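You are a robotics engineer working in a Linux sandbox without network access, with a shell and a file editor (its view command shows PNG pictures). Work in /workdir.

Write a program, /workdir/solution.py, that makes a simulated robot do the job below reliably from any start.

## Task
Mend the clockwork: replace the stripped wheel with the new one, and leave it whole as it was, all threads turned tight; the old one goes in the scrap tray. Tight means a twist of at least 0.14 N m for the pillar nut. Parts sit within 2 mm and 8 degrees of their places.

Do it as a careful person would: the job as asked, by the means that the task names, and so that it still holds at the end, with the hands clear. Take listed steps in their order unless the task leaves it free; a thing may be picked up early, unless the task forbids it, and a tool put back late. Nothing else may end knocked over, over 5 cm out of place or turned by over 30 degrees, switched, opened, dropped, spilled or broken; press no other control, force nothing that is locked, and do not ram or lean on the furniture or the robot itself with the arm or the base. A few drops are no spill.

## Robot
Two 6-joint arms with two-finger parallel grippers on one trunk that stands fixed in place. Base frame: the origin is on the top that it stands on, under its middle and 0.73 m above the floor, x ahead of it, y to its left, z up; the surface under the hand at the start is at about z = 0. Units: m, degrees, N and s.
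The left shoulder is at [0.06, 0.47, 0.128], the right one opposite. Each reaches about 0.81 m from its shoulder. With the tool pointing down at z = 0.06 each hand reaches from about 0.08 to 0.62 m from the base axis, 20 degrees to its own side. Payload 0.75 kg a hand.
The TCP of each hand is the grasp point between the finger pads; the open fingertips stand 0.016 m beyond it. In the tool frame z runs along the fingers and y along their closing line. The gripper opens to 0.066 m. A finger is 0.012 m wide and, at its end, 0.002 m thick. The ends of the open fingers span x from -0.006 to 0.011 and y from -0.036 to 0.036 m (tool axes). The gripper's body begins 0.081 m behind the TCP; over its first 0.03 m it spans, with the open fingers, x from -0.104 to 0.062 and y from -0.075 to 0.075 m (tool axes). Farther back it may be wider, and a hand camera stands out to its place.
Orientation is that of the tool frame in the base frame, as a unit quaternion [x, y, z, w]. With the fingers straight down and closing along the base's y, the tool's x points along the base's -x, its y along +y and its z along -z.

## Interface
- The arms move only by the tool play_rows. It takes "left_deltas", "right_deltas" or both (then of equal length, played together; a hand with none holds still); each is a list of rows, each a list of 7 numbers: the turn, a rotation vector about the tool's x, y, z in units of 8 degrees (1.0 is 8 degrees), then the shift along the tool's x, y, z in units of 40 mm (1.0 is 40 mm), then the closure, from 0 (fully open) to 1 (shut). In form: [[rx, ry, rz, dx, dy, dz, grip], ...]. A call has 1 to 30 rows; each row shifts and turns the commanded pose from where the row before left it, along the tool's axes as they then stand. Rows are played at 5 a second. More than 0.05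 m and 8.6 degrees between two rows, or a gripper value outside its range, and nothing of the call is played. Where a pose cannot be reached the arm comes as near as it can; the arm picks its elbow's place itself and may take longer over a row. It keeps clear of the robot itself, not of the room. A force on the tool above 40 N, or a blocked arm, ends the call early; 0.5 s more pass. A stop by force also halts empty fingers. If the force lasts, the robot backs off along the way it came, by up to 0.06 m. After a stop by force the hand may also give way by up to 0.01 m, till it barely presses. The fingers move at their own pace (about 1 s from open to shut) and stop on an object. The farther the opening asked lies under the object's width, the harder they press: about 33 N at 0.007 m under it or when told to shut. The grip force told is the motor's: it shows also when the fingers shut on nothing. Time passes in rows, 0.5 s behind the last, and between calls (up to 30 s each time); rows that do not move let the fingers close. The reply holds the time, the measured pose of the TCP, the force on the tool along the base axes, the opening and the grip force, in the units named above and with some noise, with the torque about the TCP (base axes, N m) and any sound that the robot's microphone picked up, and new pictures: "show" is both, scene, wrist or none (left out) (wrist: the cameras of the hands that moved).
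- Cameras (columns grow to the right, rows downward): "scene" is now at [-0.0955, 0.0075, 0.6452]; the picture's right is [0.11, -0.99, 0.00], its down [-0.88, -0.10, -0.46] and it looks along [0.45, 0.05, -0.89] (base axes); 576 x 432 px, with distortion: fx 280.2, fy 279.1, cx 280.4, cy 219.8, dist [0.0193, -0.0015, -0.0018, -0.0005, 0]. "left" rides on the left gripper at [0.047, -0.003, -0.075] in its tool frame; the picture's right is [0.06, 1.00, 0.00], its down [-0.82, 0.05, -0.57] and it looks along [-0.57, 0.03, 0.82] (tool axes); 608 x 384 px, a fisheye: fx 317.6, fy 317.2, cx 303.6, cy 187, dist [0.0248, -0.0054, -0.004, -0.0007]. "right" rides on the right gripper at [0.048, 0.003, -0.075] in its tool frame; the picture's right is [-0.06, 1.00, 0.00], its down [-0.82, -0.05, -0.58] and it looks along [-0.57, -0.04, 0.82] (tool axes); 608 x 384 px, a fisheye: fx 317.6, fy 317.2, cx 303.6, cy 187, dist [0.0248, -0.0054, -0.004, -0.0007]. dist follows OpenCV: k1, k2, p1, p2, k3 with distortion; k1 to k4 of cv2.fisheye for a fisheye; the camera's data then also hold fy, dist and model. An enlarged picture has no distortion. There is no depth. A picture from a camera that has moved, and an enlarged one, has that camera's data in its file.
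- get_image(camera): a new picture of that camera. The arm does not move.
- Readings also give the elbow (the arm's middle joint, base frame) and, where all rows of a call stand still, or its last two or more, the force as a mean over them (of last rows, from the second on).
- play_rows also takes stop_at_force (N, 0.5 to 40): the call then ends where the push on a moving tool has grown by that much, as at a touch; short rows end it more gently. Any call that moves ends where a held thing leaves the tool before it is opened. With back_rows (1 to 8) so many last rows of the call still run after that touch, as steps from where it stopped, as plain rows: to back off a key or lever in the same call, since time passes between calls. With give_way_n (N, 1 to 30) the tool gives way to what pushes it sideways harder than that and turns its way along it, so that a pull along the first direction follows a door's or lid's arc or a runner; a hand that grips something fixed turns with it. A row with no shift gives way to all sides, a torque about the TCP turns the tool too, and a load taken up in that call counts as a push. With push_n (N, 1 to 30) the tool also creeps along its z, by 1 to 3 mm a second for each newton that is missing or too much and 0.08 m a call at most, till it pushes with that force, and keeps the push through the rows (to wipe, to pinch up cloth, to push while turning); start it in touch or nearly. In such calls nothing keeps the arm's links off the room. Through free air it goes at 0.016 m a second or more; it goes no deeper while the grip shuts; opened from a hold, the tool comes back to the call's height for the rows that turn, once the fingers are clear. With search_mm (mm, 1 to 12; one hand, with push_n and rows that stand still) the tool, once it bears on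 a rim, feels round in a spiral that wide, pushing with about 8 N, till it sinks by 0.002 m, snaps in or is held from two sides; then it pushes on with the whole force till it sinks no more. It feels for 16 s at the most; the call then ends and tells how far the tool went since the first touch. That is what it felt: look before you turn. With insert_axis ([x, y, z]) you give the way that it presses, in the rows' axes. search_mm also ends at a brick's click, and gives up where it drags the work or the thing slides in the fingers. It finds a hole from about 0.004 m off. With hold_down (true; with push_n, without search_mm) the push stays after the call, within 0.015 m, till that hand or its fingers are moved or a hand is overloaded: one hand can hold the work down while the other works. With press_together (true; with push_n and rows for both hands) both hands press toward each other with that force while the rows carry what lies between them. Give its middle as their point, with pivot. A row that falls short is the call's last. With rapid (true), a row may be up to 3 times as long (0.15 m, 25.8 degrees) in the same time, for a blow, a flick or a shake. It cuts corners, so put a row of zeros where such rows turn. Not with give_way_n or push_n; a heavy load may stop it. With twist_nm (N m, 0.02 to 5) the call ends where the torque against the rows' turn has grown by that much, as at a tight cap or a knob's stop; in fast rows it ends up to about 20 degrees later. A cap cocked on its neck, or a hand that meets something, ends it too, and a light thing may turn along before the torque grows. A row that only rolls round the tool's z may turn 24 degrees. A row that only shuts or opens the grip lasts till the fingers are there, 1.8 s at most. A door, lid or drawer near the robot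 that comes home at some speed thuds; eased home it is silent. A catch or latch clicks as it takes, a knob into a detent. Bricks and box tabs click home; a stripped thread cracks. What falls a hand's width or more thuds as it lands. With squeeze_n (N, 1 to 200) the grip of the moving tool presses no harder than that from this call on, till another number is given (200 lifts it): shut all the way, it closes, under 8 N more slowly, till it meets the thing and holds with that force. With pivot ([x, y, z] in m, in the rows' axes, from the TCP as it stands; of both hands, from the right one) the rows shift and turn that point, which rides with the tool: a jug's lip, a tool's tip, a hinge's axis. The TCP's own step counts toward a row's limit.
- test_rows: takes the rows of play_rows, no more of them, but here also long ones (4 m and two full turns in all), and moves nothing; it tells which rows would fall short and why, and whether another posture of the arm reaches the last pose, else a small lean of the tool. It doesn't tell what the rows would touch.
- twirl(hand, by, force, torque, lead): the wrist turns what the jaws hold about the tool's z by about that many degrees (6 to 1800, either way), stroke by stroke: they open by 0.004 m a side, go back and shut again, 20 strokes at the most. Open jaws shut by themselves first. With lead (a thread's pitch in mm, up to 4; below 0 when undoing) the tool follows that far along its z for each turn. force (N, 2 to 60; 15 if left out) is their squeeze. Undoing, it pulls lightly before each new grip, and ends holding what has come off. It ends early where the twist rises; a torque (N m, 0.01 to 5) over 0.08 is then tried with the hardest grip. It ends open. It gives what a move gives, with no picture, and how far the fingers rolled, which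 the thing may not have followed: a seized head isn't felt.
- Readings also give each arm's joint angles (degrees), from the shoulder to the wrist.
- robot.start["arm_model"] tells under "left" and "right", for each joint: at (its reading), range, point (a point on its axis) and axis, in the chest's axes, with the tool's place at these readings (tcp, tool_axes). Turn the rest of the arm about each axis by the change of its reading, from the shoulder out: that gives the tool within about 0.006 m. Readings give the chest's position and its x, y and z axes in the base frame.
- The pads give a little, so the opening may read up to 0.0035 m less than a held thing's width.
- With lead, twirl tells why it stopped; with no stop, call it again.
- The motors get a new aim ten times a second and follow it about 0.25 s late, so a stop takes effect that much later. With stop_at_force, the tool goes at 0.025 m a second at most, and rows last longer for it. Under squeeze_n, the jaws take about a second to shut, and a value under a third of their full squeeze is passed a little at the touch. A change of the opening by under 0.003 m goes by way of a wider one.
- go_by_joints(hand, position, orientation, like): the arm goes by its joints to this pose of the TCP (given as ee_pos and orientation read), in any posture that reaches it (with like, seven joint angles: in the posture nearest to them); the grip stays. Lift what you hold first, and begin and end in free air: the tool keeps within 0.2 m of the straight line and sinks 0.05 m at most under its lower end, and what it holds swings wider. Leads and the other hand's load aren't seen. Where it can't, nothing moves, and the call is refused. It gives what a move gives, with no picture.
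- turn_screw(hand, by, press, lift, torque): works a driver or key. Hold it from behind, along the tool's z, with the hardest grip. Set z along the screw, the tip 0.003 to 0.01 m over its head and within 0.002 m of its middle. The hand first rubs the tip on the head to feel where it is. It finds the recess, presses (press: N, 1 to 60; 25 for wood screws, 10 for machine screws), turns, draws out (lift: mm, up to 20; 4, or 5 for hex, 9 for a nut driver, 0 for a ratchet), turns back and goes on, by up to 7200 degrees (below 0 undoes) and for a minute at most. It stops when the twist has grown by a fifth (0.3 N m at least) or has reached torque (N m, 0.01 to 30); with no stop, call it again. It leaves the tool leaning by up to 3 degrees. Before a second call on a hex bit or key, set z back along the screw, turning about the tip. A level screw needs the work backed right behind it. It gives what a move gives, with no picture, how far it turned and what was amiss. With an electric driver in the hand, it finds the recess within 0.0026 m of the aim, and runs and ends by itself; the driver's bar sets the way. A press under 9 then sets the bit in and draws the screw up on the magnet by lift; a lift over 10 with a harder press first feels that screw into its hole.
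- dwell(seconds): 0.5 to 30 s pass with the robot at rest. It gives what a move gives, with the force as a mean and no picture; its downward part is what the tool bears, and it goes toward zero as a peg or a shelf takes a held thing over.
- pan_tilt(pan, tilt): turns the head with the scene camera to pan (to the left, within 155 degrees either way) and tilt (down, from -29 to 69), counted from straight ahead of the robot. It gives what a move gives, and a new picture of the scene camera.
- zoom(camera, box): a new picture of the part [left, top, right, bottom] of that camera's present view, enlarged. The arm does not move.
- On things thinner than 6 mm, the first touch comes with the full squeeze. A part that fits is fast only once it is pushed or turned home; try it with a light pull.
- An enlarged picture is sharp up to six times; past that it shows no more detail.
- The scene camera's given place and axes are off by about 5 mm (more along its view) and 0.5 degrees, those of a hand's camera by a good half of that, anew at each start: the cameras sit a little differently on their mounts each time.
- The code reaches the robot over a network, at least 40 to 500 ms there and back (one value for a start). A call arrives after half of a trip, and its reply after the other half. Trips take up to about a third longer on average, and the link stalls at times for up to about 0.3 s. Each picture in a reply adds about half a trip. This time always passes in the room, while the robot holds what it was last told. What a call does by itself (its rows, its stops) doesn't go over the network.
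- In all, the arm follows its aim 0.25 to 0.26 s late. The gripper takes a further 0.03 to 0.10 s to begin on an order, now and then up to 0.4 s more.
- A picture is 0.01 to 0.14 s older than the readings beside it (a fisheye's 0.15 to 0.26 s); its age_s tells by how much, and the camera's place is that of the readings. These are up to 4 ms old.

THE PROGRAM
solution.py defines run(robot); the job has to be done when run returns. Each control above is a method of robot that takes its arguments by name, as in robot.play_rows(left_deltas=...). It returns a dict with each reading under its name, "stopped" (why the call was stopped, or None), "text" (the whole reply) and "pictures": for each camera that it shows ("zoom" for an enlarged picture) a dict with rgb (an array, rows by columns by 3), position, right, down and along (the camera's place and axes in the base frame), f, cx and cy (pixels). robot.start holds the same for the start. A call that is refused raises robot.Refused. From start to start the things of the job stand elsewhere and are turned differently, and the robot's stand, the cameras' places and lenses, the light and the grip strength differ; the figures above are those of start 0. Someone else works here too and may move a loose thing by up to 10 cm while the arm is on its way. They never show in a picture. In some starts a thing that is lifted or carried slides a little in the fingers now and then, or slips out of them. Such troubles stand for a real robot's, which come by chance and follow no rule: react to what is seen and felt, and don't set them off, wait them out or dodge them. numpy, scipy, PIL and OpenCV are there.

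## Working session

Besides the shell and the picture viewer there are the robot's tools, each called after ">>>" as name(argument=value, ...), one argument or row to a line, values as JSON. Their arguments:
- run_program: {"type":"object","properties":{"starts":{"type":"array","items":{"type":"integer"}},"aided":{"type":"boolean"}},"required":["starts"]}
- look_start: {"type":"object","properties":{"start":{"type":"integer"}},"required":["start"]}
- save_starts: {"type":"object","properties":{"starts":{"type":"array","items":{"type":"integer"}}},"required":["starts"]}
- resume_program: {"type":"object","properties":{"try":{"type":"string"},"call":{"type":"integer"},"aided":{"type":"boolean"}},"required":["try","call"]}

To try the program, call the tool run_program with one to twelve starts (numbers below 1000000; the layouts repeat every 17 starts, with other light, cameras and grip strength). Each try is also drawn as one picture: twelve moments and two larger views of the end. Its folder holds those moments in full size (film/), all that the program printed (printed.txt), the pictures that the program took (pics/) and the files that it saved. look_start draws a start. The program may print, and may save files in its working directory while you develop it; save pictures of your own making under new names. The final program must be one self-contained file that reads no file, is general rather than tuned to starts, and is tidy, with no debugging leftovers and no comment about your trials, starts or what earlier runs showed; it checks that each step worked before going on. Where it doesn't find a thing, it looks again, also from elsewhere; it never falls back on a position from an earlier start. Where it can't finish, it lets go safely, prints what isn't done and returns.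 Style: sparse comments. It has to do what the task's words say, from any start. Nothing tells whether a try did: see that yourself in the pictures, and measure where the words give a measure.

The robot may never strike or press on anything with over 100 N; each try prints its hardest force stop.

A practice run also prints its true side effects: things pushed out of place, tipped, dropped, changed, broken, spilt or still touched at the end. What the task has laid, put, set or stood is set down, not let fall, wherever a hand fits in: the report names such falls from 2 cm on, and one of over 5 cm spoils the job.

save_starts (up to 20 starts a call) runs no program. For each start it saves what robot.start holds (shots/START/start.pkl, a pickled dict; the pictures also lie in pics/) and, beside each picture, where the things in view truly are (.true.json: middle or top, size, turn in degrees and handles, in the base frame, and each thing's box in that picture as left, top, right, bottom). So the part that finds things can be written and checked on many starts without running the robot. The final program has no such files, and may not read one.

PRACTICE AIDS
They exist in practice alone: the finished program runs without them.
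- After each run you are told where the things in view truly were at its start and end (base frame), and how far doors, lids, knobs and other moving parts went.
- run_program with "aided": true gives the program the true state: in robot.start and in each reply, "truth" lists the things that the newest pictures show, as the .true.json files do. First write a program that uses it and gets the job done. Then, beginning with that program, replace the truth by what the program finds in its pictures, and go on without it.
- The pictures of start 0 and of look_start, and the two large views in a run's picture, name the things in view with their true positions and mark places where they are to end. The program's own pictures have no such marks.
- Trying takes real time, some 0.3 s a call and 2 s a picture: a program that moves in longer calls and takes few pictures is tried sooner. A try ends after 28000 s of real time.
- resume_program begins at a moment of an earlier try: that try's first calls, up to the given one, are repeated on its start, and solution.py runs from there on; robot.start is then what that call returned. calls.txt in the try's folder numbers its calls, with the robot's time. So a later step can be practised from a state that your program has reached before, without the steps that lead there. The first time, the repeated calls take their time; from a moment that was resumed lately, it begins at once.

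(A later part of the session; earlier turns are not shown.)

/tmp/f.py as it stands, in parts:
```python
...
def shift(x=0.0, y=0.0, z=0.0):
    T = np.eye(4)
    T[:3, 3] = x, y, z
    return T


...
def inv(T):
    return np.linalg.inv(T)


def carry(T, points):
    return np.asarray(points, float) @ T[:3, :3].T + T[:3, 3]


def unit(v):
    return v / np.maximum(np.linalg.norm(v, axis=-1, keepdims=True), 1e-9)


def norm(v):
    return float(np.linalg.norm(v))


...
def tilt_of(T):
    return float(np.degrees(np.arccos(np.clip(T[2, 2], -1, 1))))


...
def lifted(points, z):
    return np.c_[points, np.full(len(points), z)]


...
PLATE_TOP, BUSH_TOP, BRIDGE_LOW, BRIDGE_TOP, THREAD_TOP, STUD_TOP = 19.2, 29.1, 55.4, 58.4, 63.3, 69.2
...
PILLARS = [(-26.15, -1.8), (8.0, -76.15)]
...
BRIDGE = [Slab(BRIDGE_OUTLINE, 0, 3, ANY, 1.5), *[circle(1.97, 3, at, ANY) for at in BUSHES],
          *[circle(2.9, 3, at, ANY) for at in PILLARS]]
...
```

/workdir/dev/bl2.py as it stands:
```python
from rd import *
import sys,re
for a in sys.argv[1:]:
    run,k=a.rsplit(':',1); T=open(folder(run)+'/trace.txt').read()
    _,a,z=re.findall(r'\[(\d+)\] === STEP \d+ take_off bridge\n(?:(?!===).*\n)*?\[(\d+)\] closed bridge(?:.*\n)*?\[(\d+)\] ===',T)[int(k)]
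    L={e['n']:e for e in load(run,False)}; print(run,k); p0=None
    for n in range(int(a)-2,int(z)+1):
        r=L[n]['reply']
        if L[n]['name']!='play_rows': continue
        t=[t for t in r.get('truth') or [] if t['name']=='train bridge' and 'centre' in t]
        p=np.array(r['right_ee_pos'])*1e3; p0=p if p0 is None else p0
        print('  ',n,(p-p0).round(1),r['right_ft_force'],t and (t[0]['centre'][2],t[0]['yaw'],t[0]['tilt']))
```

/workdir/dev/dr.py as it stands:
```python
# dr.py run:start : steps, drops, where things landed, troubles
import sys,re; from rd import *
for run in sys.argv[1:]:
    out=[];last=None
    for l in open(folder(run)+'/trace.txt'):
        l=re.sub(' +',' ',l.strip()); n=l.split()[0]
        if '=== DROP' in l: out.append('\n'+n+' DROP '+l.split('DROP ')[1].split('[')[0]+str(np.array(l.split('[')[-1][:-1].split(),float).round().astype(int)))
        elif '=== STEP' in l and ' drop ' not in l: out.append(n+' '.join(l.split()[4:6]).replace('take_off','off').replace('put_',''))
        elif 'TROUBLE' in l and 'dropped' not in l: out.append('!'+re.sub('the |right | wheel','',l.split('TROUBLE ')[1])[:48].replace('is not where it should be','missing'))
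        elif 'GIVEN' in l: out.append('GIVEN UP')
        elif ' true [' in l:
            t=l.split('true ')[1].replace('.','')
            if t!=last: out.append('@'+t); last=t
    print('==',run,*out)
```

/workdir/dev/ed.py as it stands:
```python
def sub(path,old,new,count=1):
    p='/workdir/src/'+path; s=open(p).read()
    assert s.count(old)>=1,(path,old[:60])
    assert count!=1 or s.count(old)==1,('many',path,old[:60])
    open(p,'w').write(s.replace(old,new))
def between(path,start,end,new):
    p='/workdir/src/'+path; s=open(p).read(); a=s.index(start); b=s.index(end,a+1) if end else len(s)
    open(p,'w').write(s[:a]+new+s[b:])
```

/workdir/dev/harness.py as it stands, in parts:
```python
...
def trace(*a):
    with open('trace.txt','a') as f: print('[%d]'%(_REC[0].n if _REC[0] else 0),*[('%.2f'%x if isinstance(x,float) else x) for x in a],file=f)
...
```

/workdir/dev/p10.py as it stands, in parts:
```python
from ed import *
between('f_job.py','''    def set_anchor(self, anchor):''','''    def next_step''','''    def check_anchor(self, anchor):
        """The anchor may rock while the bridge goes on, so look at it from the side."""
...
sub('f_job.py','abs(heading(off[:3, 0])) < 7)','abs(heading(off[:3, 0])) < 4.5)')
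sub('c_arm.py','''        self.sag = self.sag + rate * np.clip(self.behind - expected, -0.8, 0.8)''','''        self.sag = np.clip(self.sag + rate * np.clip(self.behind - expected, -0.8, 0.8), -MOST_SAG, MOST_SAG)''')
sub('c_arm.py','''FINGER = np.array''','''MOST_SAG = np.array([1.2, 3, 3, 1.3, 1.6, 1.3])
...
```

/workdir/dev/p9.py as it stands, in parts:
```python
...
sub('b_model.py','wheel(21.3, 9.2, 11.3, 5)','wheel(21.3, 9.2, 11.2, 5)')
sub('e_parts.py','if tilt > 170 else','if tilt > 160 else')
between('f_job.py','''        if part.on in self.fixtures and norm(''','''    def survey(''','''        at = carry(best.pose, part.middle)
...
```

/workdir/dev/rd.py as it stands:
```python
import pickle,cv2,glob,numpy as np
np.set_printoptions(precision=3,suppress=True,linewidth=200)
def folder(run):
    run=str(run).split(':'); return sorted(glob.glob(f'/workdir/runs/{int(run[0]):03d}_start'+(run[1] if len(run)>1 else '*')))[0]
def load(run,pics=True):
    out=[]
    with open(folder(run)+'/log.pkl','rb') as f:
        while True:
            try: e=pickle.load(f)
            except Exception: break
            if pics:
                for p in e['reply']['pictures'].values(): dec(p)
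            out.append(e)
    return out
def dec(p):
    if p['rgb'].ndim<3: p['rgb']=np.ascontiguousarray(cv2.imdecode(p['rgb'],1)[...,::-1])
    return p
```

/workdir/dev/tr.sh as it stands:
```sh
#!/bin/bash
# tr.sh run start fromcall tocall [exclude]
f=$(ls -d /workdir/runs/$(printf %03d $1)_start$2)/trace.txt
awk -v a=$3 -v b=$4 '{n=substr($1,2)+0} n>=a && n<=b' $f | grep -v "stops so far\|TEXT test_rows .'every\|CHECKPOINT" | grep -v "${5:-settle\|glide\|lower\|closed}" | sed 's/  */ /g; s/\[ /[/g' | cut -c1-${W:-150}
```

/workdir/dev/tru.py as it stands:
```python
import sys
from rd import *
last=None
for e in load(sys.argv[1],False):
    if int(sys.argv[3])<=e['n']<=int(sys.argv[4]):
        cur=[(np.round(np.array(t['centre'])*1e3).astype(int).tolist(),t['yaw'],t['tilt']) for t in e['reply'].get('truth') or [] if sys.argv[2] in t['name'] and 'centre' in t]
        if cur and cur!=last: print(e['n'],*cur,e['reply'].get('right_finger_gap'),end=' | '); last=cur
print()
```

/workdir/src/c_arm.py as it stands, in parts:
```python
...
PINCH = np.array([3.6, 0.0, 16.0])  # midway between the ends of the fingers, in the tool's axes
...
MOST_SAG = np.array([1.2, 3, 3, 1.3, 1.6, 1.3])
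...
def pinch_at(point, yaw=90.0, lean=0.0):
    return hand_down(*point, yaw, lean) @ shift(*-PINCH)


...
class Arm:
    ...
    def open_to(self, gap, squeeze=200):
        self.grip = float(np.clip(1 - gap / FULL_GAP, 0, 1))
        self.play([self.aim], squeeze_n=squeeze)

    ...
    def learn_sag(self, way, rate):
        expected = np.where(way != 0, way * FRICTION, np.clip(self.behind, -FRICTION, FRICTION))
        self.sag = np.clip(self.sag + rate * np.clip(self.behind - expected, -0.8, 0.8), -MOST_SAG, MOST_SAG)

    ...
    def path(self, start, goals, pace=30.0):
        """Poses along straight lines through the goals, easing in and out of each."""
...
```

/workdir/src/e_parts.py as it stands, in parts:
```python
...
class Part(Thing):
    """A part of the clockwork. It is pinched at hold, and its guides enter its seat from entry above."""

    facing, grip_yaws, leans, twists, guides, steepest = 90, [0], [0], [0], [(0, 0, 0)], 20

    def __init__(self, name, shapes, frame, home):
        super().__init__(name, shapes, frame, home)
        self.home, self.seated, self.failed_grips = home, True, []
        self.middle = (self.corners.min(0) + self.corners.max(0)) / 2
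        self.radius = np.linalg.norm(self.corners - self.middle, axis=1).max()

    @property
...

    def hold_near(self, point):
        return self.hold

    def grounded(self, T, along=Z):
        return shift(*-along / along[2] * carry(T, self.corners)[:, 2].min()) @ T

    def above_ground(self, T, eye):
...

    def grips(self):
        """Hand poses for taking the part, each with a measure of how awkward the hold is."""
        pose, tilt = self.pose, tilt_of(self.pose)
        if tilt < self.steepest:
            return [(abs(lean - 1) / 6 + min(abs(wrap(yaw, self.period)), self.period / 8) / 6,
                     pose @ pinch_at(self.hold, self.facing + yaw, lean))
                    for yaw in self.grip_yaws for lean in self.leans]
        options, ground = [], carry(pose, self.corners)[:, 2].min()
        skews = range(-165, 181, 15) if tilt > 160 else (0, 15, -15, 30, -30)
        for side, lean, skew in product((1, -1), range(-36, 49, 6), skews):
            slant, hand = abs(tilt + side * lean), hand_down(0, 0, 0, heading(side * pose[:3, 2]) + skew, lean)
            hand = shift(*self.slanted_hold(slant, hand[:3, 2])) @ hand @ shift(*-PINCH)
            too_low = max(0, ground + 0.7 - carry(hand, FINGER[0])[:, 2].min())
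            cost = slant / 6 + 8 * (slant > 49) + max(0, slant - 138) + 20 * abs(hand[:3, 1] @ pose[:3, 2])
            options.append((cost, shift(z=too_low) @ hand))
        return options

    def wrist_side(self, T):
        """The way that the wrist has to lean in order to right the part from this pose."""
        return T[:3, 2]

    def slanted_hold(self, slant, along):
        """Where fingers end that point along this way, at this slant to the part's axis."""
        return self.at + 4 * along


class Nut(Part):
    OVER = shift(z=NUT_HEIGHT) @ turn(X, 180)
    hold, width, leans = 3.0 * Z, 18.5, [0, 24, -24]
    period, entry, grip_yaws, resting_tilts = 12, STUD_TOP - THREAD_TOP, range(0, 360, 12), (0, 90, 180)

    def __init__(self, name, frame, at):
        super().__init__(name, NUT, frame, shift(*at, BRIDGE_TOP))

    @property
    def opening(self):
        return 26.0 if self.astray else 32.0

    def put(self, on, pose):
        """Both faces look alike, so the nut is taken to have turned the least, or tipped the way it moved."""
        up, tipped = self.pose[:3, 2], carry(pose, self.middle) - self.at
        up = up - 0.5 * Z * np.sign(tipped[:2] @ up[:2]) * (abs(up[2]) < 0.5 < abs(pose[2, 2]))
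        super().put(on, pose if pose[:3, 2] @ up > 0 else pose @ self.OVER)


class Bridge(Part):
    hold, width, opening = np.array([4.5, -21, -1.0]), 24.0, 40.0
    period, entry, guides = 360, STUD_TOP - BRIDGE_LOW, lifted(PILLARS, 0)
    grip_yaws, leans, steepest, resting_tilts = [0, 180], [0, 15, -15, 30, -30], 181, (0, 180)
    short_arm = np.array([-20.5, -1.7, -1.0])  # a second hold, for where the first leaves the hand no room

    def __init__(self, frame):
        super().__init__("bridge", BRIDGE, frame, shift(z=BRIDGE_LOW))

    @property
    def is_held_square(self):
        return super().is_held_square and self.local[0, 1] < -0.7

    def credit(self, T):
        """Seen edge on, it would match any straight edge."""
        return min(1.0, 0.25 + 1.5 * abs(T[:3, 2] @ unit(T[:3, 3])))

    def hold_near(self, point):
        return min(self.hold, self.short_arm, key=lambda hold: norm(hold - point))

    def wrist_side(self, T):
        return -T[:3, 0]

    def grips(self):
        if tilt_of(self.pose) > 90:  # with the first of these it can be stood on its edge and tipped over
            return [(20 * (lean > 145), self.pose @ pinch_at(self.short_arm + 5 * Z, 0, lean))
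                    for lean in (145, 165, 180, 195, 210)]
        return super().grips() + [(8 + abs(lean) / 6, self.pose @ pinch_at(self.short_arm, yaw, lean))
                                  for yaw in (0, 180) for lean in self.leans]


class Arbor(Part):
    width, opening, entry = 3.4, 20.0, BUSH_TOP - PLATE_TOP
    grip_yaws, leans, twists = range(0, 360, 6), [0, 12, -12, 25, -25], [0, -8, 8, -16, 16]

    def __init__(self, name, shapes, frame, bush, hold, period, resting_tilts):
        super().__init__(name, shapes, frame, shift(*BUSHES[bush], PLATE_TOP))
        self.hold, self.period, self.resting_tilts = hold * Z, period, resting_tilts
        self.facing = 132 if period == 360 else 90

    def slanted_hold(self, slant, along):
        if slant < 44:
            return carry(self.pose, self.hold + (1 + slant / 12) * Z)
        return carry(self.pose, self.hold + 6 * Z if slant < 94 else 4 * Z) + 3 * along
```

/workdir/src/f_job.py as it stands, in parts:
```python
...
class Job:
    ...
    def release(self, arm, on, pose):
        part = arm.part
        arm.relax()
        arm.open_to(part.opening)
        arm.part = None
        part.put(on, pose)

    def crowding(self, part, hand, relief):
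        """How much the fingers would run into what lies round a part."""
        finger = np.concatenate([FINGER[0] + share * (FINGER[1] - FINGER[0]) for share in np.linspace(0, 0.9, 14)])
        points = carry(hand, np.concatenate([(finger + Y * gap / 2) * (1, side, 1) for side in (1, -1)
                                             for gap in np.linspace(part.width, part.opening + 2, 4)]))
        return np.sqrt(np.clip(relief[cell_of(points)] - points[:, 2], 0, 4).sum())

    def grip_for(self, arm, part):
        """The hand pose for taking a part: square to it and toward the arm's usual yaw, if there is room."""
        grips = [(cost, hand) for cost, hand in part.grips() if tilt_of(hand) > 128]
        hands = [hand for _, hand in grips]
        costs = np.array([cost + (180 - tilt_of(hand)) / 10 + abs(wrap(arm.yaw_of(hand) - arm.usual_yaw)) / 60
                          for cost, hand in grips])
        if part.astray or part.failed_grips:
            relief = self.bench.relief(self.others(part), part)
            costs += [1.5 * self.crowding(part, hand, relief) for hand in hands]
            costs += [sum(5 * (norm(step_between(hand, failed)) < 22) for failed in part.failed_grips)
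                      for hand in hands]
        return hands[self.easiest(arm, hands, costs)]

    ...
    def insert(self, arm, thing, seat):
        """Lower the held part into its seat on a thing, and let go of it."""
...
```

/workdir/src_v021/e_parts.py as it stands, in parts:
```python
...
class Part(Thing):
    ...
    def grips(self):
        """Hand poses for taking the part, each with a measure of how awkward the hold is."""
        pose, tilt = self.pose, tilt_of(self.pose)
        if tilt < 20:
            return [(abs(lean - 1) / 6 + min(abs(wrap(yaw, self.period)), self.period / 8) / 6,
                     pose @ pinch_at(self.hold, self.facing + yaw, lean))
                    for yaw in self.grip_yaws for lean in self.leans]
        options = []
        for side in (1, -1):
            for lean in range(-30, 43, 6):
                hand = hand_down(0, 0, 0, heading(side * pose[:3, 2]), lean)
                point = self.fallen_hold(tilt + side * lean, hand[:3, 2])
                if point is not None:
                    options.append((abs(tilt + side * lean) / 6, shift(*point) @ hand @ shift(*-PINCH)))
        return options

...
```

```bash
cd /workdir/dev; python3 bl2.py 28:75:1 28:75:4 28:72:4 28:72:5 27:59:0 | cut -c1-100
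```

```text
28:75 1
   262 [0. 0. 0.] [1.1, 6.1, 3.2] (0.057, -90.0, 1)
   264 [-0.2  0.1 -0.7] [1.2, 3.2, 2.5] (0.057, -90.0, 1)
   265 [-0.2 -0.4  1.9] [-0.8, -3.9, -5.1] (0.06, -90.0, 1)
   266 [-0.3 -0.4  2.5] [-0.3, -2.6, -6.3] (0.06, -90.0, 1)
   268 [-0.5 -0.5 10. ] [0.2, -0.3, -5.6] (0.067, -90.0, 1)
   269 [-0.6 -0.5 12.8] [-0.3, -2.9, -5.0] (0.069, -90.0, 3)
   270 [-1.3 -1.9 23.9] [-0.1, -4.1, -4.9] (0.078, -89.0, 10)
   271 [-1.8 -4.  26.7] [-1.2, -4.2, -5.0] (0.081, -89.0, 9)
28:75 4
   583 [0. 0. 0.] [-0.1, -3.1, 1.0] (0.057, -90.0, 1)
   585 [-0.2  0.2 -0.6] [-0.7, -5.0, 1.7] (0.057, -90.0, 1)
   586 [-0.6 -0.5  2.3] [0.1, -1.4, -4.9] (0.059, -91.0, 2)
   587 [-0.6 -0.5  2.7] [1.5, 4.6, -4.3] (0.059, -91.0, 3)
   589 [-0.6 -0.6  8.5] [0.1, 2.4, -6.7] (0.064, -91.0, 7)
   590 [-0.7 -1.4 13.2] [-0.1, -1.8, -5.0] (0.067, -90.0, 12)
   591 [-1.3 -4.3 23.8] [-0.2, -5.9, -6.8] (0.074, -90.0, 23)
   592 [-1.2 -6.  27.9] [-0.8, -8.7, -7.6] (0.076, -90.0, 27)
28:72 4
   696 [0. 0. 0.] [0.1, 3.5, 1.0] (0.057, -90.0, 1)
   698 [ 0.1  0.  -0.4] [1.4, 4.1, 3.6] (0.057, -90.0, 1)
   699 [-0.3 -0.3  2.8] [1.4, 1.6, -6.6] (0.06, -90.0, 1)
   700 [-0.4 -0.3  4.4] [1.3, 2.3, -6.3] (0.062, -90.0, 1)
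   702 [-0.4 -0.7 14.9] [0.4, 1.5, -5.4] (0.071, -90.0, 4)
   703 [-0.7 -2.1 29.1] [-1.5, 0.0, -5.0] (0.084, -90.0, 7)
28:72 5
   770 [0. 0. 0.] [2.3, 3.8, 0.3] (0.057, -90.0, 1)
   772 [-0.5 -0.1 -0.1] [1.1, 3.0, 1.6] (0.057, -90.0, 1)
   773 [-0.4 -0.8  3.2] [0.5, 1.3, -5.7] (0.06, -90.0, 1)
   774 [-0.2 -0.9  4. ] [2.3, 0.7, -5.6] (0.061, -90.0, 1)
   776 [-0.4 -1.  14.1] [0.4, 2.9, -5.7] (0.069, -90.0, 6)
   777 [-0.7 -1.3 15.4] [1.7, 1.9, -6.7] (0.07, -90.0, 7)
   778 [-1.  -2.9 29.1] [0.6, -1.0, -4.8] (0.082, -89.0, 12)
27:59 0
   218 [0. 0. 0.] [0.7, 2.1, 0.6] (0.057, -90.0, 1)
   220 [-0.8  0.4  0. ] [1.0, 5.1, 1.9] (0.057, -90.0, 1)
   221 [-0.9 -0.5  2.3] [0.0, 0.0, -5.1] (0.06, -90.0, 1)
   222 [-0.7 -0.6  4.5] [0.0, 0.1, -5.8] (0.062, -90.0, 1)
   224 [-0.8 -1.5 13.5] [0.0, 0.1, -4.6] (0.071, -90.0, 2)
   225 [-1.2 -2.3 17.4] [0.6, 0.7, -3.9] (0.075, -90.0, 2)
   226 [-1.2 -3.  29.7] [0.5, 0.4, -4.7] (0.088, -90.0, 3)
   227 [-1.8 -4.9 32.3] [0.1, -1.2, -3.2] (0.091, -90.0, 4)
```

```bash
cd /workdir/dev; python3 dr.py 29:78 29:73 29:80; cat t38.py; cat t37.py | head -40; cat replay.py
```

```text
== 29:78 @[ 275 -150 21] 0 [18]off far [95]away far [109]off near [219]away near [236]off bridge [265]away bridge 
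[267] DROP bridge [-12 -63  86] @[ 97 -75 21] 0 [277]take bridge [299]away bridge !stopped in row 9 (hand): held thing left tool; c @[ 56 -96 4] 6 [309]back bridge !something is in way of hand [325]back bridge !something is in way of hand [340]back bridge !something is in way of hand [359]back bridge !something is in way of hand [374]back bridge !something is in way of hand [392]back bridge !something is in way of hand [409]back bridge !something is in way of hand [427]back bridge !something is in way of hand [448]back bridge !something is in way of hand [467]back bridge !something is in way of hand [487]back bridge !something is in way of hand [507]back bridge !something is in way of left hand [544]back bridge !something is in way of hand [560]back bridge !something is in way of hand [578]back bridge !something is in way of hand [599]back bridge !something is in way of hand
== 29:73 @[ 52 -176 21] 0 [16]off far [88]away far [104]off near [186]away near [203]off bridge [230]away bridge 
[232] DROP bridge [  48 -102   89] @[ 220 -131 13] 27 [242]take bridge !bridge missing [272]take bridge !bridge missing [303]take bridge !bridge missing [333]take bridge !bridge missing [362]take bridge [383]away bridge @[ 340 -296 2] 0 [404]back bridge 
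[426] DROP bridge [ 30 -84  89] @[ 237 -123 4] 7 [436]check_train bridge [448]back bridge !bridge does not sit in its place [556]off bridge [584]away bridge [599]check_train bridge [611]back anchor [652]back bridge [696]back near 
[717] DROP near nut [ -2 -16 103] @[169 -51 63] 1 [729]take near [750]away near [767]off bridge [794]away bridge 
[796] DROP bridge [  58 -111   90] @[ 198 -170 12] 157 [806]take bridge !something is in way of hand [824]take bridge !something is in way of hand [842]take bridge !something is in way of hand [860]take bridge !something is in way of hand [878]take bridge !something is in way of hand [896]take bridge !something is in way of hand [915]take bridge !something is in way of hand [933]take bridge !something is in way of hand [951]take bridge !something is in way of hand [969]take bridge !stopped in row 6 (hand): force on tool passed it [987]take bridge !something is in way of hand @[ 198 -171 12] 157 [1013]take bridge !something is in way of hand [1031]take bridge !something is in way of hand [1049]take bridge !stopped in row 6 (hand): force on tool passed it [1067]take bridge !something is in way of hand
== 29:80 @[ 84 -22 21] 0 [14]off far [88]away far [103]off near [187]away near [203]off bridge [229]away bridge 
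[231] DROP bridge [  9 -77  85] @[244 3 3] 173 [241]take bridge [269]away bridge @[ 247 -155 2] 180 [291]take bridge [315]away bridge @[ 288 -226 2] 180 [336]take bridge [358]away bridge @[ 280 -327 2] 0 [376]back bridge 
[397] DROP bridge [  3 -62  86] @[183 4 44] 26 [409]take bridge [437]away bridge [451]check_train bridge [463]back bridge [526]back far 
[548] DROP far nut [ 13 -88 101] @[190 -57 9] 90 [561]take far !something is in way of hand [591]take far [612]away far @[ 337 -208 5] 180 [631]off bridge [662]away bridge 
[664] DROP bridge [ -9 -67  88] @[136 -2 21] 0 [674]take bridge [698]away bridge [712]back bridge 
[733] DROP bridge [ -4 -38  88] @[211 36 19] 29 [744]take bridge [769]away bridge !stopped in row 9 (hand): held thing left tool; c @[253 -8 12] 166 [779]take bridge !bridge missing @[256 -6 12] 167 [811]take bridge !bridge missing [844]take bridge !bridge missing @[257 -4 12] 167 [877]take bridge !bridge missing [909]take bridge !bridge missing @[268 3 2] 180 [940]take bridge [965]away bridge @[ 259 -212 2] 180 [984]take bridge !bridge missing @[ 264 -213 2] 180 [1036]take bridge [1059]away bridge @[ 229 -285 2] 180 [1077]take bridge !bridge missing @[ 234 -286 2] 180 [1125]take bridge [1150]away bridge @[ 291 -375 2] 180
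import glob,re,numpy as np
for d in sorted(glob.glob('/workdir/runs/02[13456]_start*')):
    out=[];first=0;an=[];st=False
    for l in open(d+'/trace.txt'):
        if 'inserted' in l and 'nut' in l: first=2
        if 'wound' in l and first: a=l.split(); out.append(a[6]+('/' if first==2 else ' ')); first-=1
        if 'set_anchor' in l: st=True
        if st and 'see anchor' in l: an.append(l.split()[-1])
        if st and 'TRUE blue' in l and len(an)==1: an.append(l.split()[-2])
    print(d[-11:],''.join(out),'anchor',*an[:2])
from rd import *
for e in load('26:64',False):
    if 752<=e['n']<=768 and e['name']=='play_rows':
        r=e['reply']; print(e['n'],len(e['args']['right_deltas']),r['time'],np.array(r['right_ee_pos'])*1e3,r['right_finger_gap'],r['right_ft_force'][2],r['right_joint angles'])
# replay.py run:start : feed logged replies to the program till the calls differ in kind (catches slips of the pen early)
import sys,os; from rd import *
L=load(sys.argv[1],False); os.makedirs('/tmp/rp',exist_ok=True); os.chdir('/tmp/rp'); os.system('rm -f /tmp/rp/*')
import glob; PNG=sorted(glob.glob(folder(sys.argv[1])+'/pics/*.png'),key=lambda f:int(os.path.basename(f).split('_')[0]))[3:]
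class Done(Exception): pass
class R:
    class Refused(Exception): pass
    start=L[0]['reply']; k=0
    def __getattr__(s,name):
        def call(**a):
            R.k+=1
            while L[R.k]['name']!=name:
                if name=='test_rows': R.k-=1; return dict(text='every row is in reach',stopped=None)
                if name=='play_rows' and L[R.k]['name']=='zoom' and L[R.k]['args']['camera']!='scene':
                    R.k-=1; return [e for e in L[:R.k+1] if e['name']=='play_rows'][-1]['reply']
                R.k+=1
            if R.k>int(sys.argv[2]): raise Done()
            r=L[R.k]['reply']
            for p in r['pictures'].values():
                dec(p); i=sum(bool(e['reply']['pictures']) for e in L[1:R.k])
                if i<len(PNG):
                    im=cv2.imread(PNG[i])[...,::-1]
                    if im.shape==p['rgb'].shape and np.abs(im.astype(int)-p['rgb']).mean()<3: p['rgb']=im
            return r
        return call
for p in R.start['pictures'].values(): dec(p)
g={}; exec(open('/workdir/solution.py').read(),g)
try: g['run'](R())
except Done: pass
```

```bash
cd /workdir/dev; for r in "255 290" "305 335" "350 375" "1000 1012" "1050 1076"; do python3 tru.py 29:80 "train bridge" $r; echo; done; W=170 ./tr.sh 29 80 1000 1012 "glide"
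```

```text
255 ([244, 3, 3], -66.0, 173) 0.0395 | 266 ([244, 5, 3], -65.0, 173) 0.0151 | 267 ([245, 6, 18], -65.0, 173) 0.0151 | 268 ([245, 8, 47], -65.0, 173) 0.0151 | 270 ([246, 8, 47], -65.0, 173) None | 271 ([259, -159, 64], -108.0, 178) 0.0151 | 273 ([249, -158, 65], -109.0, 178) 0.0151 | 274 ([248, -158, 50], -109.0, 178) 0.0151 | 275 ([248, -156, 36], -109.0, 177) 0.0151 | 276 ([247, -157, 19], -109.0, 177) 0.0151 | 277 ([248, -156, 13], -109.0, 177) 0.0151 | 278 ([248, -156, 11], -109.0, 177) 0.0151 | 279 ([247, -157, 8], -109.0, 177) 0.0151 | 280 ([246, -158, 5], -109.0, 177) 0.0151 | 281 ([246, -157, 3], -109.0, 177) 0.0151 | 283 ([247, -156, 2], -109.0, 179) 0.0151 | 284 ([247, -155, 2], -110.0, 179) 0.0151 | 286 ([247, -155, 2], -110.0, 180) 0.04 | 

305 ([247, -155, 2], -110.0, 180) 0.04 | 312 ([247, -156, 2], -110.0, 180) 0.015 | 313 ([246, -157, 12], -109.0, 179) 0.015 | 314 ([245, -157, 28], -109.0, 179) 0.015 | 317 ([288, -237, 56], -180.0, 179) 0.015 | 319 ([287, -228, 55], 180.0, 179) 0.015 | 320 ([288, -227, 39], 180.0, 179) 0.015 | 321 ([288, -227, 23], 180.0, 179) 0.015 | 322 ([287, -226, 13], -180.0, 178) 0.015 | 323 ([287, -226, 10], -180.0, 178) 0.015 | 324 ([287, -227, 8], -179.0, 178) 0.015 | 325 ([288, -226, 6], -179.0, 178) 0.015 | 326 ([287, -227, 4], -179.0, 178) 0.015 | 327 ([287, -227, 3], -179.0, 178) 0.015 | 328 ([288, -226, 2], -179.0, 179) 0.015 | 329 ([288, -226, 2], -179.0, 180) 0.015 | 

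350 ([288, -226, 2], -179.0, 180) 0.04 | 355 ([288, -226, 2], -180.0, 180) 0.015 | 356 ([287, -226, 15], -180.0, 180) 0.015 | 357 ([287, -226, 32], -180.0, 180) 0.015 | 360 ([276, -345, 109], 1.0, 82) 0.015 | 361 ([279, -349, 53], 0.0, 77) 0.015 | 363 ([281, -309, 53], -1.0, 78) 0.015 | 364 ([282, -308, 39], -1.0, 78) 0.015 | 365 ([281, -308, 33], -1.0, 78) 0.015 | 366 ([279, -307, 30], -1.0, 77) 0.015 | 367 ([280, -307, 28], -1.0, 77) 0.015 | 368 ([280, -307, 27], -1.0, 77) 0.015 | 369 ([281, -307, 25], -1.0, 77) 0.015 | 371 ([280, -327, 2], -3.0, 0) 0.04 | 

1000 ([259, -212, 2], 180.0, 180) 0.04 | 

1050 ([264, -213, 2], -177.0, 180) 0.04 | 1057 ([263, -213, 14], -177.0, 180) 0.0151 | 1058 ([262, -215, 30], -177.0, 180) 0.0151 | 1060 ([262, -214, 30], -177.0, 180) None | 1061 ([230, -285, 56], -180.0, 178) 0.0151 | 1063 ([229, -286, 40], -180.0, 178) 0.0151 | 1064 ([229, -285, 23], -180.0, 178) 0.0151 | 1065 ([231, -285, 13], -180.0, 179) 0.0151 | 1066 ([230, -286, 10], -180.0, 178) 0.0151 | 1067 ([229, -286, 7], -179.0, 178) 0.0151 | 1068 ([229, -286, 4], -179.0, 178) 0.0151 | 1069 ([229, -286, 2], -179.0, 178) 0.0151 | 1070 ([229, -286, 2], -179.0, 180) 0.0151 | 1072 ([229, -285, 2], -179.0, 180) 0.0401 | 

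[1000] settle [-2.92 -3.44 -2.23 -0.69 0.3 0.5 ] 4.51 [-0.42 -0.94 -0.41 -1.3 -0.02 1.3 ] 0.70
[1001] settle [-0.82 -3.2 -2.22 -0.68 0. -0.19] 3.31 [-0.42 -0.94 -0.41 -1.3 -0.15 1.3 ] -0.30
[1002] settle [-1.93 -3.3 -2.21 -0.6 0.14 0.19] 3.83 [-0.42 -0.94 -0.41 -1.3 -0.13 1.3 ] -0.40
[1003] see bridge 0.69 [-0.2 -0.16 0.75 -0.09 -0.74 -0.34] [296.84 -207.8 1.2 ] 179.48 88.85
[1004] settle [-2.32 4.48 -6.97 -0.68 -0.59 -0.14] 5.04 [-0.42 -0.94 -0.41 -1.3 -0.13 1.3 ] -0.10
[1005] settle [-1.18 -2.2 -9.47 -0.82 0.31 -0.21] 2.50 [-0.39 -0.91 -0.41 -1.3 -0.2 1.3 ] -2.80
[1006] settle [-3.29 -3.03 -3.35 -1.18 0.67 0.21] 4.48 [-0.39 -0.98 -0.39 -1.3 -0.13 1.3 ] 3.80
[1007] settle [-2.43 -3.44 -5.81 -1.25 0.56 0.36] 4.21 [-0.39 -0.96 -0.39 -1.3 -0.06 1.3 ] -5.00
[1008] settle [-2.42 -3.33 -5.8 -1.2 0.45 0.42] 4.12 [-0.39 -0.96 -0.39 -1.3 -0.06 1.3 ] -0.70
[1009] settle [-1.9 -3.11 -5.7 -1.18 0.27 0.44] 3.64 [-0.39 -0.96 -0.39 -1.3 -0.08 1.3 ] -2.30
[1010] settle [-1.9 -3.31 -5.8 -1.18 0.27 0.44] 3.82 [-0.39 -0.96 -0.39 -1.3 -0.1 1.3 ] 1.50
[1011] settle [-2.03 -3.59 -5.69 -1.1 0.35 0.47] 4.13 [-0.39 -0.96 -0.39 -1.3 -0.07 1.3 ] -2.50
[1012] settle [-1.83 -2.99 -4.83 -0.67 0.38 0.64] 3.50 [-0.39 -0.96 -0.39 -1.3 0.03 1.3 ] -1.50
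```

```bash
cd /workdir/dev; W=190 ./tr.sh 29 80 984 1000 "xxxx" | head -30; cat > t39.py <<'E'
import glob,re,numpy as np
R=[]
for d in sorted(glob.glob('/workdir/runs/02[6-9]_start*')):
    for l in open(d+'/trace.txt'):
        if ' glide ' in l:
            m=re.findall(r'\[([^\[\]]*)\]',l)
            try: b=np.array(m[2].split(),float); w=np.array(m[3].split(),float)
            except: continue
            R.append(b-w*np.array([0.25, 0.55, 0.3, 0.1, 0.1, 0.3]))
R=np.array(R); print(len(R)); print(np.percentile(R,(0,0.3,1,5,50,95,99,99.7,100),axis=0).round(2))
E
python3 t39.py; grep -h "easiest" ../runs/029_start80/trace.txt | sed -n 5,16p
```

```text
[984] true [259. -212. 2.] 180
[984] hunt bridge [262.94 -212.68 12. ] 0.79 [260.82 -216.55 1.96] 179.59 20.44
[984] === STEP 35 take bridge
[985] easiest 0 [260.92 -213.01 108. ] 90.00 0.00 104.80
[987] glide [256.77 -214.52 112.23] 89.85 [-0.7 0.47 -0.62 -0.59 1.2 -0.24] [-1. 1. -1. 1. -1. -1.]
[988] true [259. -212. 2.] 180
[988] hunt bridge [260.92 -216.61 1.78] 0.72 [259.74 -216.58 -0.18] 178.98 -128.18
[989] easiest 0 [296.57 -241.5 8.31] -90.61 34.19 6.63
[991] glide [293.29 -258.88 39.79] -90.98 [-0.63 -0.44 -0.04 -2.52 0.2 1.94] [1. 1. 1. 1. -1. -1.]
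[992] see bridge 0.75 [-1.49 1.36 -0.34 0.38 -0.03 -0.21] [297.05 -207.64 0.45] 179.26 89.19
[992] settle [1.45 10.81 -20.44 0.33 1.02 0.17] 10.91 [-0.39 -0.61 -0.39 -1.22 0.7 0.84] 3.50
[993] settle [2.54 -3.23 -20.36 -0.91 -0.37 -0.66] 4.10 [-0.42 -0.75 -0.4 -1.3 0.49 1.08] 0.10
[994] settle [1.89 -2.51 -21.53 -0.83 -0.23 -0.28] 3.14 [-0.42 -0.78 -0.4 -1.3 0.29 1.3 ] -4.10
[995] settle [-0.02 -3.44 -6.99 -0.93 0.27 -0.17] 3.44 [-0.42 -0.84 -0.41 -1.3 0.24 1.3 ] 3.50
[996] settle [0.49 -2.34 -1.38 -0.43 -0.3 -0.03] 2.39 [-0.42 -0.94 -0.41 -1.3 0.13 1.3 ] 1.30
[997] settle [0.06 -2.31 -1.15 -0.27 -0.35 0.13] 2.31 [-0.42 -0.94 -0.41 -1.3 0.02 1.3 ] -0.60
[998] settle [-0.04 -2.23 -1.47 -0.35 -0.23 -0.01] 2.23 [-0.42 -0.94 -0.41 -1.3 -0.1 1.3 ] 0.10
[999] settle [-1.66 -1.93 -1.36 -0.27 0.11 0.27] 2.55 [-0.42 -0.94 -0.41 -1.3 -0.07 1.3 ] -0.20
[1000] settle [-2.92 -3.44 -2.23 -0.69 0.3 0.5 ] 4.51 [-0.42 -0.94 -0.41 -1.3 -0.02 1.3 ] 0.70
1331
[[-2.950e+00 -3.480e+00 -2.050e+00 -2.870e+00 -3.590e+00 -1.134e+01]
 [-2.260e+00 -2.390e+00 -1.910e+00 -2.410e+00 -2.840e+00 -7.520e+00]
 [-1.620e+00 -2.120e+00 -1.690e+00 -1.580e+00 -2.330e+00 -5.720e+00]
 [-8.400e-01 -1.580e+00 -1.280e+00 -6.400e-01 -1.540e+00 -1.250e+00]
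 [ 0.000e+00 -6.900e-01 -1.100e-01 -1.000e-02 -1.600e-01  5.000e-02]
 [ 8.300e-01  7.200e-01  1.110e+00  6.000e-01  9.200e-01  1.080e+00]
 [ 2.080e+00  1.570e+00  1.590e+00  4.390e+00  1.750e+00  2.730e+00]
 [ 2.550e+00  1.810e+00  1.880e+00  5.650e+00  2.480e+00  3.310e+00]
 [ 2.730e+00  2.330e+00  2.810e+00  1.145e+01  2.970e+00  3.830e+00]]
[204] easiest 0 [178.92  44.24  70.4 ] 89.72 0.00 67.20
[230] easiest 0 [ 262.22 -138.53   15.07] 89.93 0.45 27.50
[242] easiest 0 [247.48   2.64 108.  ] 90.00 0.00 98.27
[247] easiest 1 [250.88  43.14  12.81] 23.64 15.63 21.19
[270] easiest 3 [ 283.96 -132.72   16.12] -20.00 12.59 25.20
[292] easiest 0 [ 249.45 -155.92  108.  ] 90.00 0.00 104.80
[296] easiest 1 [ 281.77 -131.64   13.  ] -20.25 14.75 23.41
[316] easiest 89 [ 327.01 -249.96   16.22] -90.00 15.38 38.00
[337] easiest 0 [ 290.53 -227.28  108.  ] 90.00 0.00 80.47
[341] easiest 0 [ 328.66 -254.88    9.15] -89.88 34.64 6.57
[359] easiest 114 [ 243.01 -327.92   46.04] 90.00 66.00 6.25
[377] easiest 0 [ 260.89 -318.69   15.  ] 177.04 0.00 11.80
```

```bash
cd /workdir; cp -r src src_v029; cd dev; cat rd.py; cat > /tmp/e.py <<'E'
import sys; sys.path.insert(0,'/workdir/dev')
from ed import *
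sub('c_arm.py','''        self.sag = np.clip(self.sag + rate * np.clip(self.behind - expected, -0.8, 0.8), -MOST_SAG, MOST_SAG)''',
'''        most = MOST_SAG + (180 - tilt_of(self.read)) / 20
        self.sag = np.clip(self.sag + rate * np.clip(self.behind - expected, -0.8, 0.8), -most, most)''')
sub('e_parts.py','''    def hold_near(self, point):
        return self.hold
''','''    def hold_near(self, point):
        return self.hold

    def opening_for(self, hand):
        return self.opening
''')
sub('e_parts.py','''    def grips(self):
        """Hand poses for taking the part, each with a measure of how awkward the hold is."""
        pose, tilt = self.pose, tilt_of(self.pose)
''','''    def grips(self, pose):
        """Hand poses for taking the part, each with a measure of how awkward the hold is."""
        tilt = tilt_of(pose)
''')
sub('e_parts.py','self.slanted_hold(slant, hand[:3, 2])','self.slanted_hold(pose, slant, hand[:3, 2])')
between('e_parts.py','    def wrist_side(self, T):\n        """','class Nut','''    def slanted_hold(self, pose, slant, along):
        """Where fingers end that point along this way, at this slant to the part's axis."""
        return carry(pose, self.middle) + 4 * along


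''')
between('e_parts.py','    def slanted_hold(self, slant, along):',None,'''    def slanted_hold(self, pose, slant, along):
        if slant < 44:
            return carry(pose, self.hold + (1 + slant / 12) * Z)
        return carry(pose, self.hold + 6 * Z if slant < 94 else 4 * Z) + 3 * along
''')
between('e_parts.py','class Bridge(Part):','class Arbor','''class Bridge(Part):
    hold, width, opening = np.array([4.5, -21, -1.0]), 24.0, 40.0
    short_arm, far_end = np.array([(-20.5, -1.7, -1), (5.6, -73, -1)])  # narrow holds, for where room is short
    period, entry, guides = 360, STUD_TOP - BRIDGE_LOW, lifted(PILLARS, 0)
    leans, resting_tilts = [0, 15, -15, 30, -30], (0, 180)

    def __init__(self, frame):
        super().__init__("bridge", BRIDGE, frame, shift(z=BRIDGE_LOW))

    @property
    def is_held_square(self):
        hold = self.hold_near(carry(inv(self.local), PINCH))
        return super().is_held_square and hold is self.hold and self.local[0, 1] < 0

    def credit(self, T):
        """Seen edge on, it would match any straight edge."""
        return min(1.0, 0.25 + 1.5 * abs(T[:3, 2] @ unit(T[:3, 3])))

    def hold_near(self, point):
        return min(self.hold, self.short_arm, self.far_end, key=lambda hold: norm(hold - point))

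    def opening_for(self, hand):
        return self.opening if self.hold_near(carry(inv(self.pose) @ hand, PINCH)) is self.hold else 28.0

    def grips(self, pose):
        over = tilt_of(pose) > 90
        holds = [(0, self.hold, 90), (7, self.hold, -90), (8, self.short_arm, 0), (8, self.short_arm, 180),
                 (9, self.short_arm - 7 * X, 0), (9, self.short_arm - 7 * X, 180),
                 (9, self.far_end, 99), (9, self.far_end, -81)]
        options = [(cost + abs(lean) / 6, pose @ pinch_at(at + 5 * Z * over, yaw, lean + 180 * over))
                   for cost, at, yaw in holds for lean in self.leans]
        if over:  # held like this, it can be stood on its edge and tipped over
            options.append((-28, pose @ pinch_at(self.short_arm + 5 * Z, 0, 145)))
        return options


''')
sub('e_parts.py','''    facing, grip_yaws, leans, twists, guides, steepest = 90, [0], [0], [0], [(0, 0, 0)], 20''','''    facing, twists, guides = 90, [0], [(0, 0, 0)]''')
sub('e_parts.py','if tilt < self.steepest:','if tilt < 20:')
sub('f_job.py','part.grips()','part.grips(part.pose)',2)
sub('f_job.py','np.linspace(part.width, part.opening + 2, 4)','np.linspace(part.width, part.opening_for(hand) + 2, 4)')
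sub('f_job.py','''        arm.open_to(part.opening)
        if part.astray or''','''        arm.open_to(part.opening_for(hand))
        if part.astray or''')
E
python3 /tmp/e.py; grep -n "wrist_side\|steepest\|grips(" ../src/*.py *.py | grep -v "^t[0-9]"
```

```text
import pickle,cv2,glob,numpy as np
np.set_printoptions(precision=3,suppress=True,linewidth=200)
def folder(run):
    run=str(run).split(':'); return sorted(glob.glob(f'/workdir/runs/{int(run[0]):03d}_start'+(run[1] if len(run)>1 else '*')))[0]
def load(run,pics=True):
    out=[]
    with open(folder(run)+'/log.pkl','rb') as f:
        while True:
            try: e=pickle.load(f)
            except Exception: break
            if pics:
                for p in e['reply']['pictures'].values(): dec(p)
            out.append(e)
    return out
def dec(p):
    if p['rgb'].ndim<3: p['rgb']=np.ascontiguousarray(cv2.imdecode(p['rgb'],1)[...,::-1])
    return p
../src/e_parts.py:72:    def grips(self, pose):
../src/e_parts.py:137:    def grips(self, pose):
../src/f_job.py:342:        grips = [(cost, hand) for cost, hand in part.grips(part.pose) if tilt_of(hand) > 128]
../src/f_job.py:366:            return min((other for _, other in part.grips(part.pose)), key=lambda other: norm(step_between(hand, other)))
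../src/f_job.py:507:            grips = [pinch_at(carry(T, part.middle) * (1, 1, 0), heading(-part.wrist_side(T)), 36) for T in poses]
p8.py:27:sub('f_job.py','''        costs, hands = zip(*[(cost, hand) for cost, hand in part.grips() if tilt_of(hand) > 128])
p8.py:30:''','''        grips = [(cost, hand) for cost, hand in part.grips() if tilt_of(hand) > 128]
```

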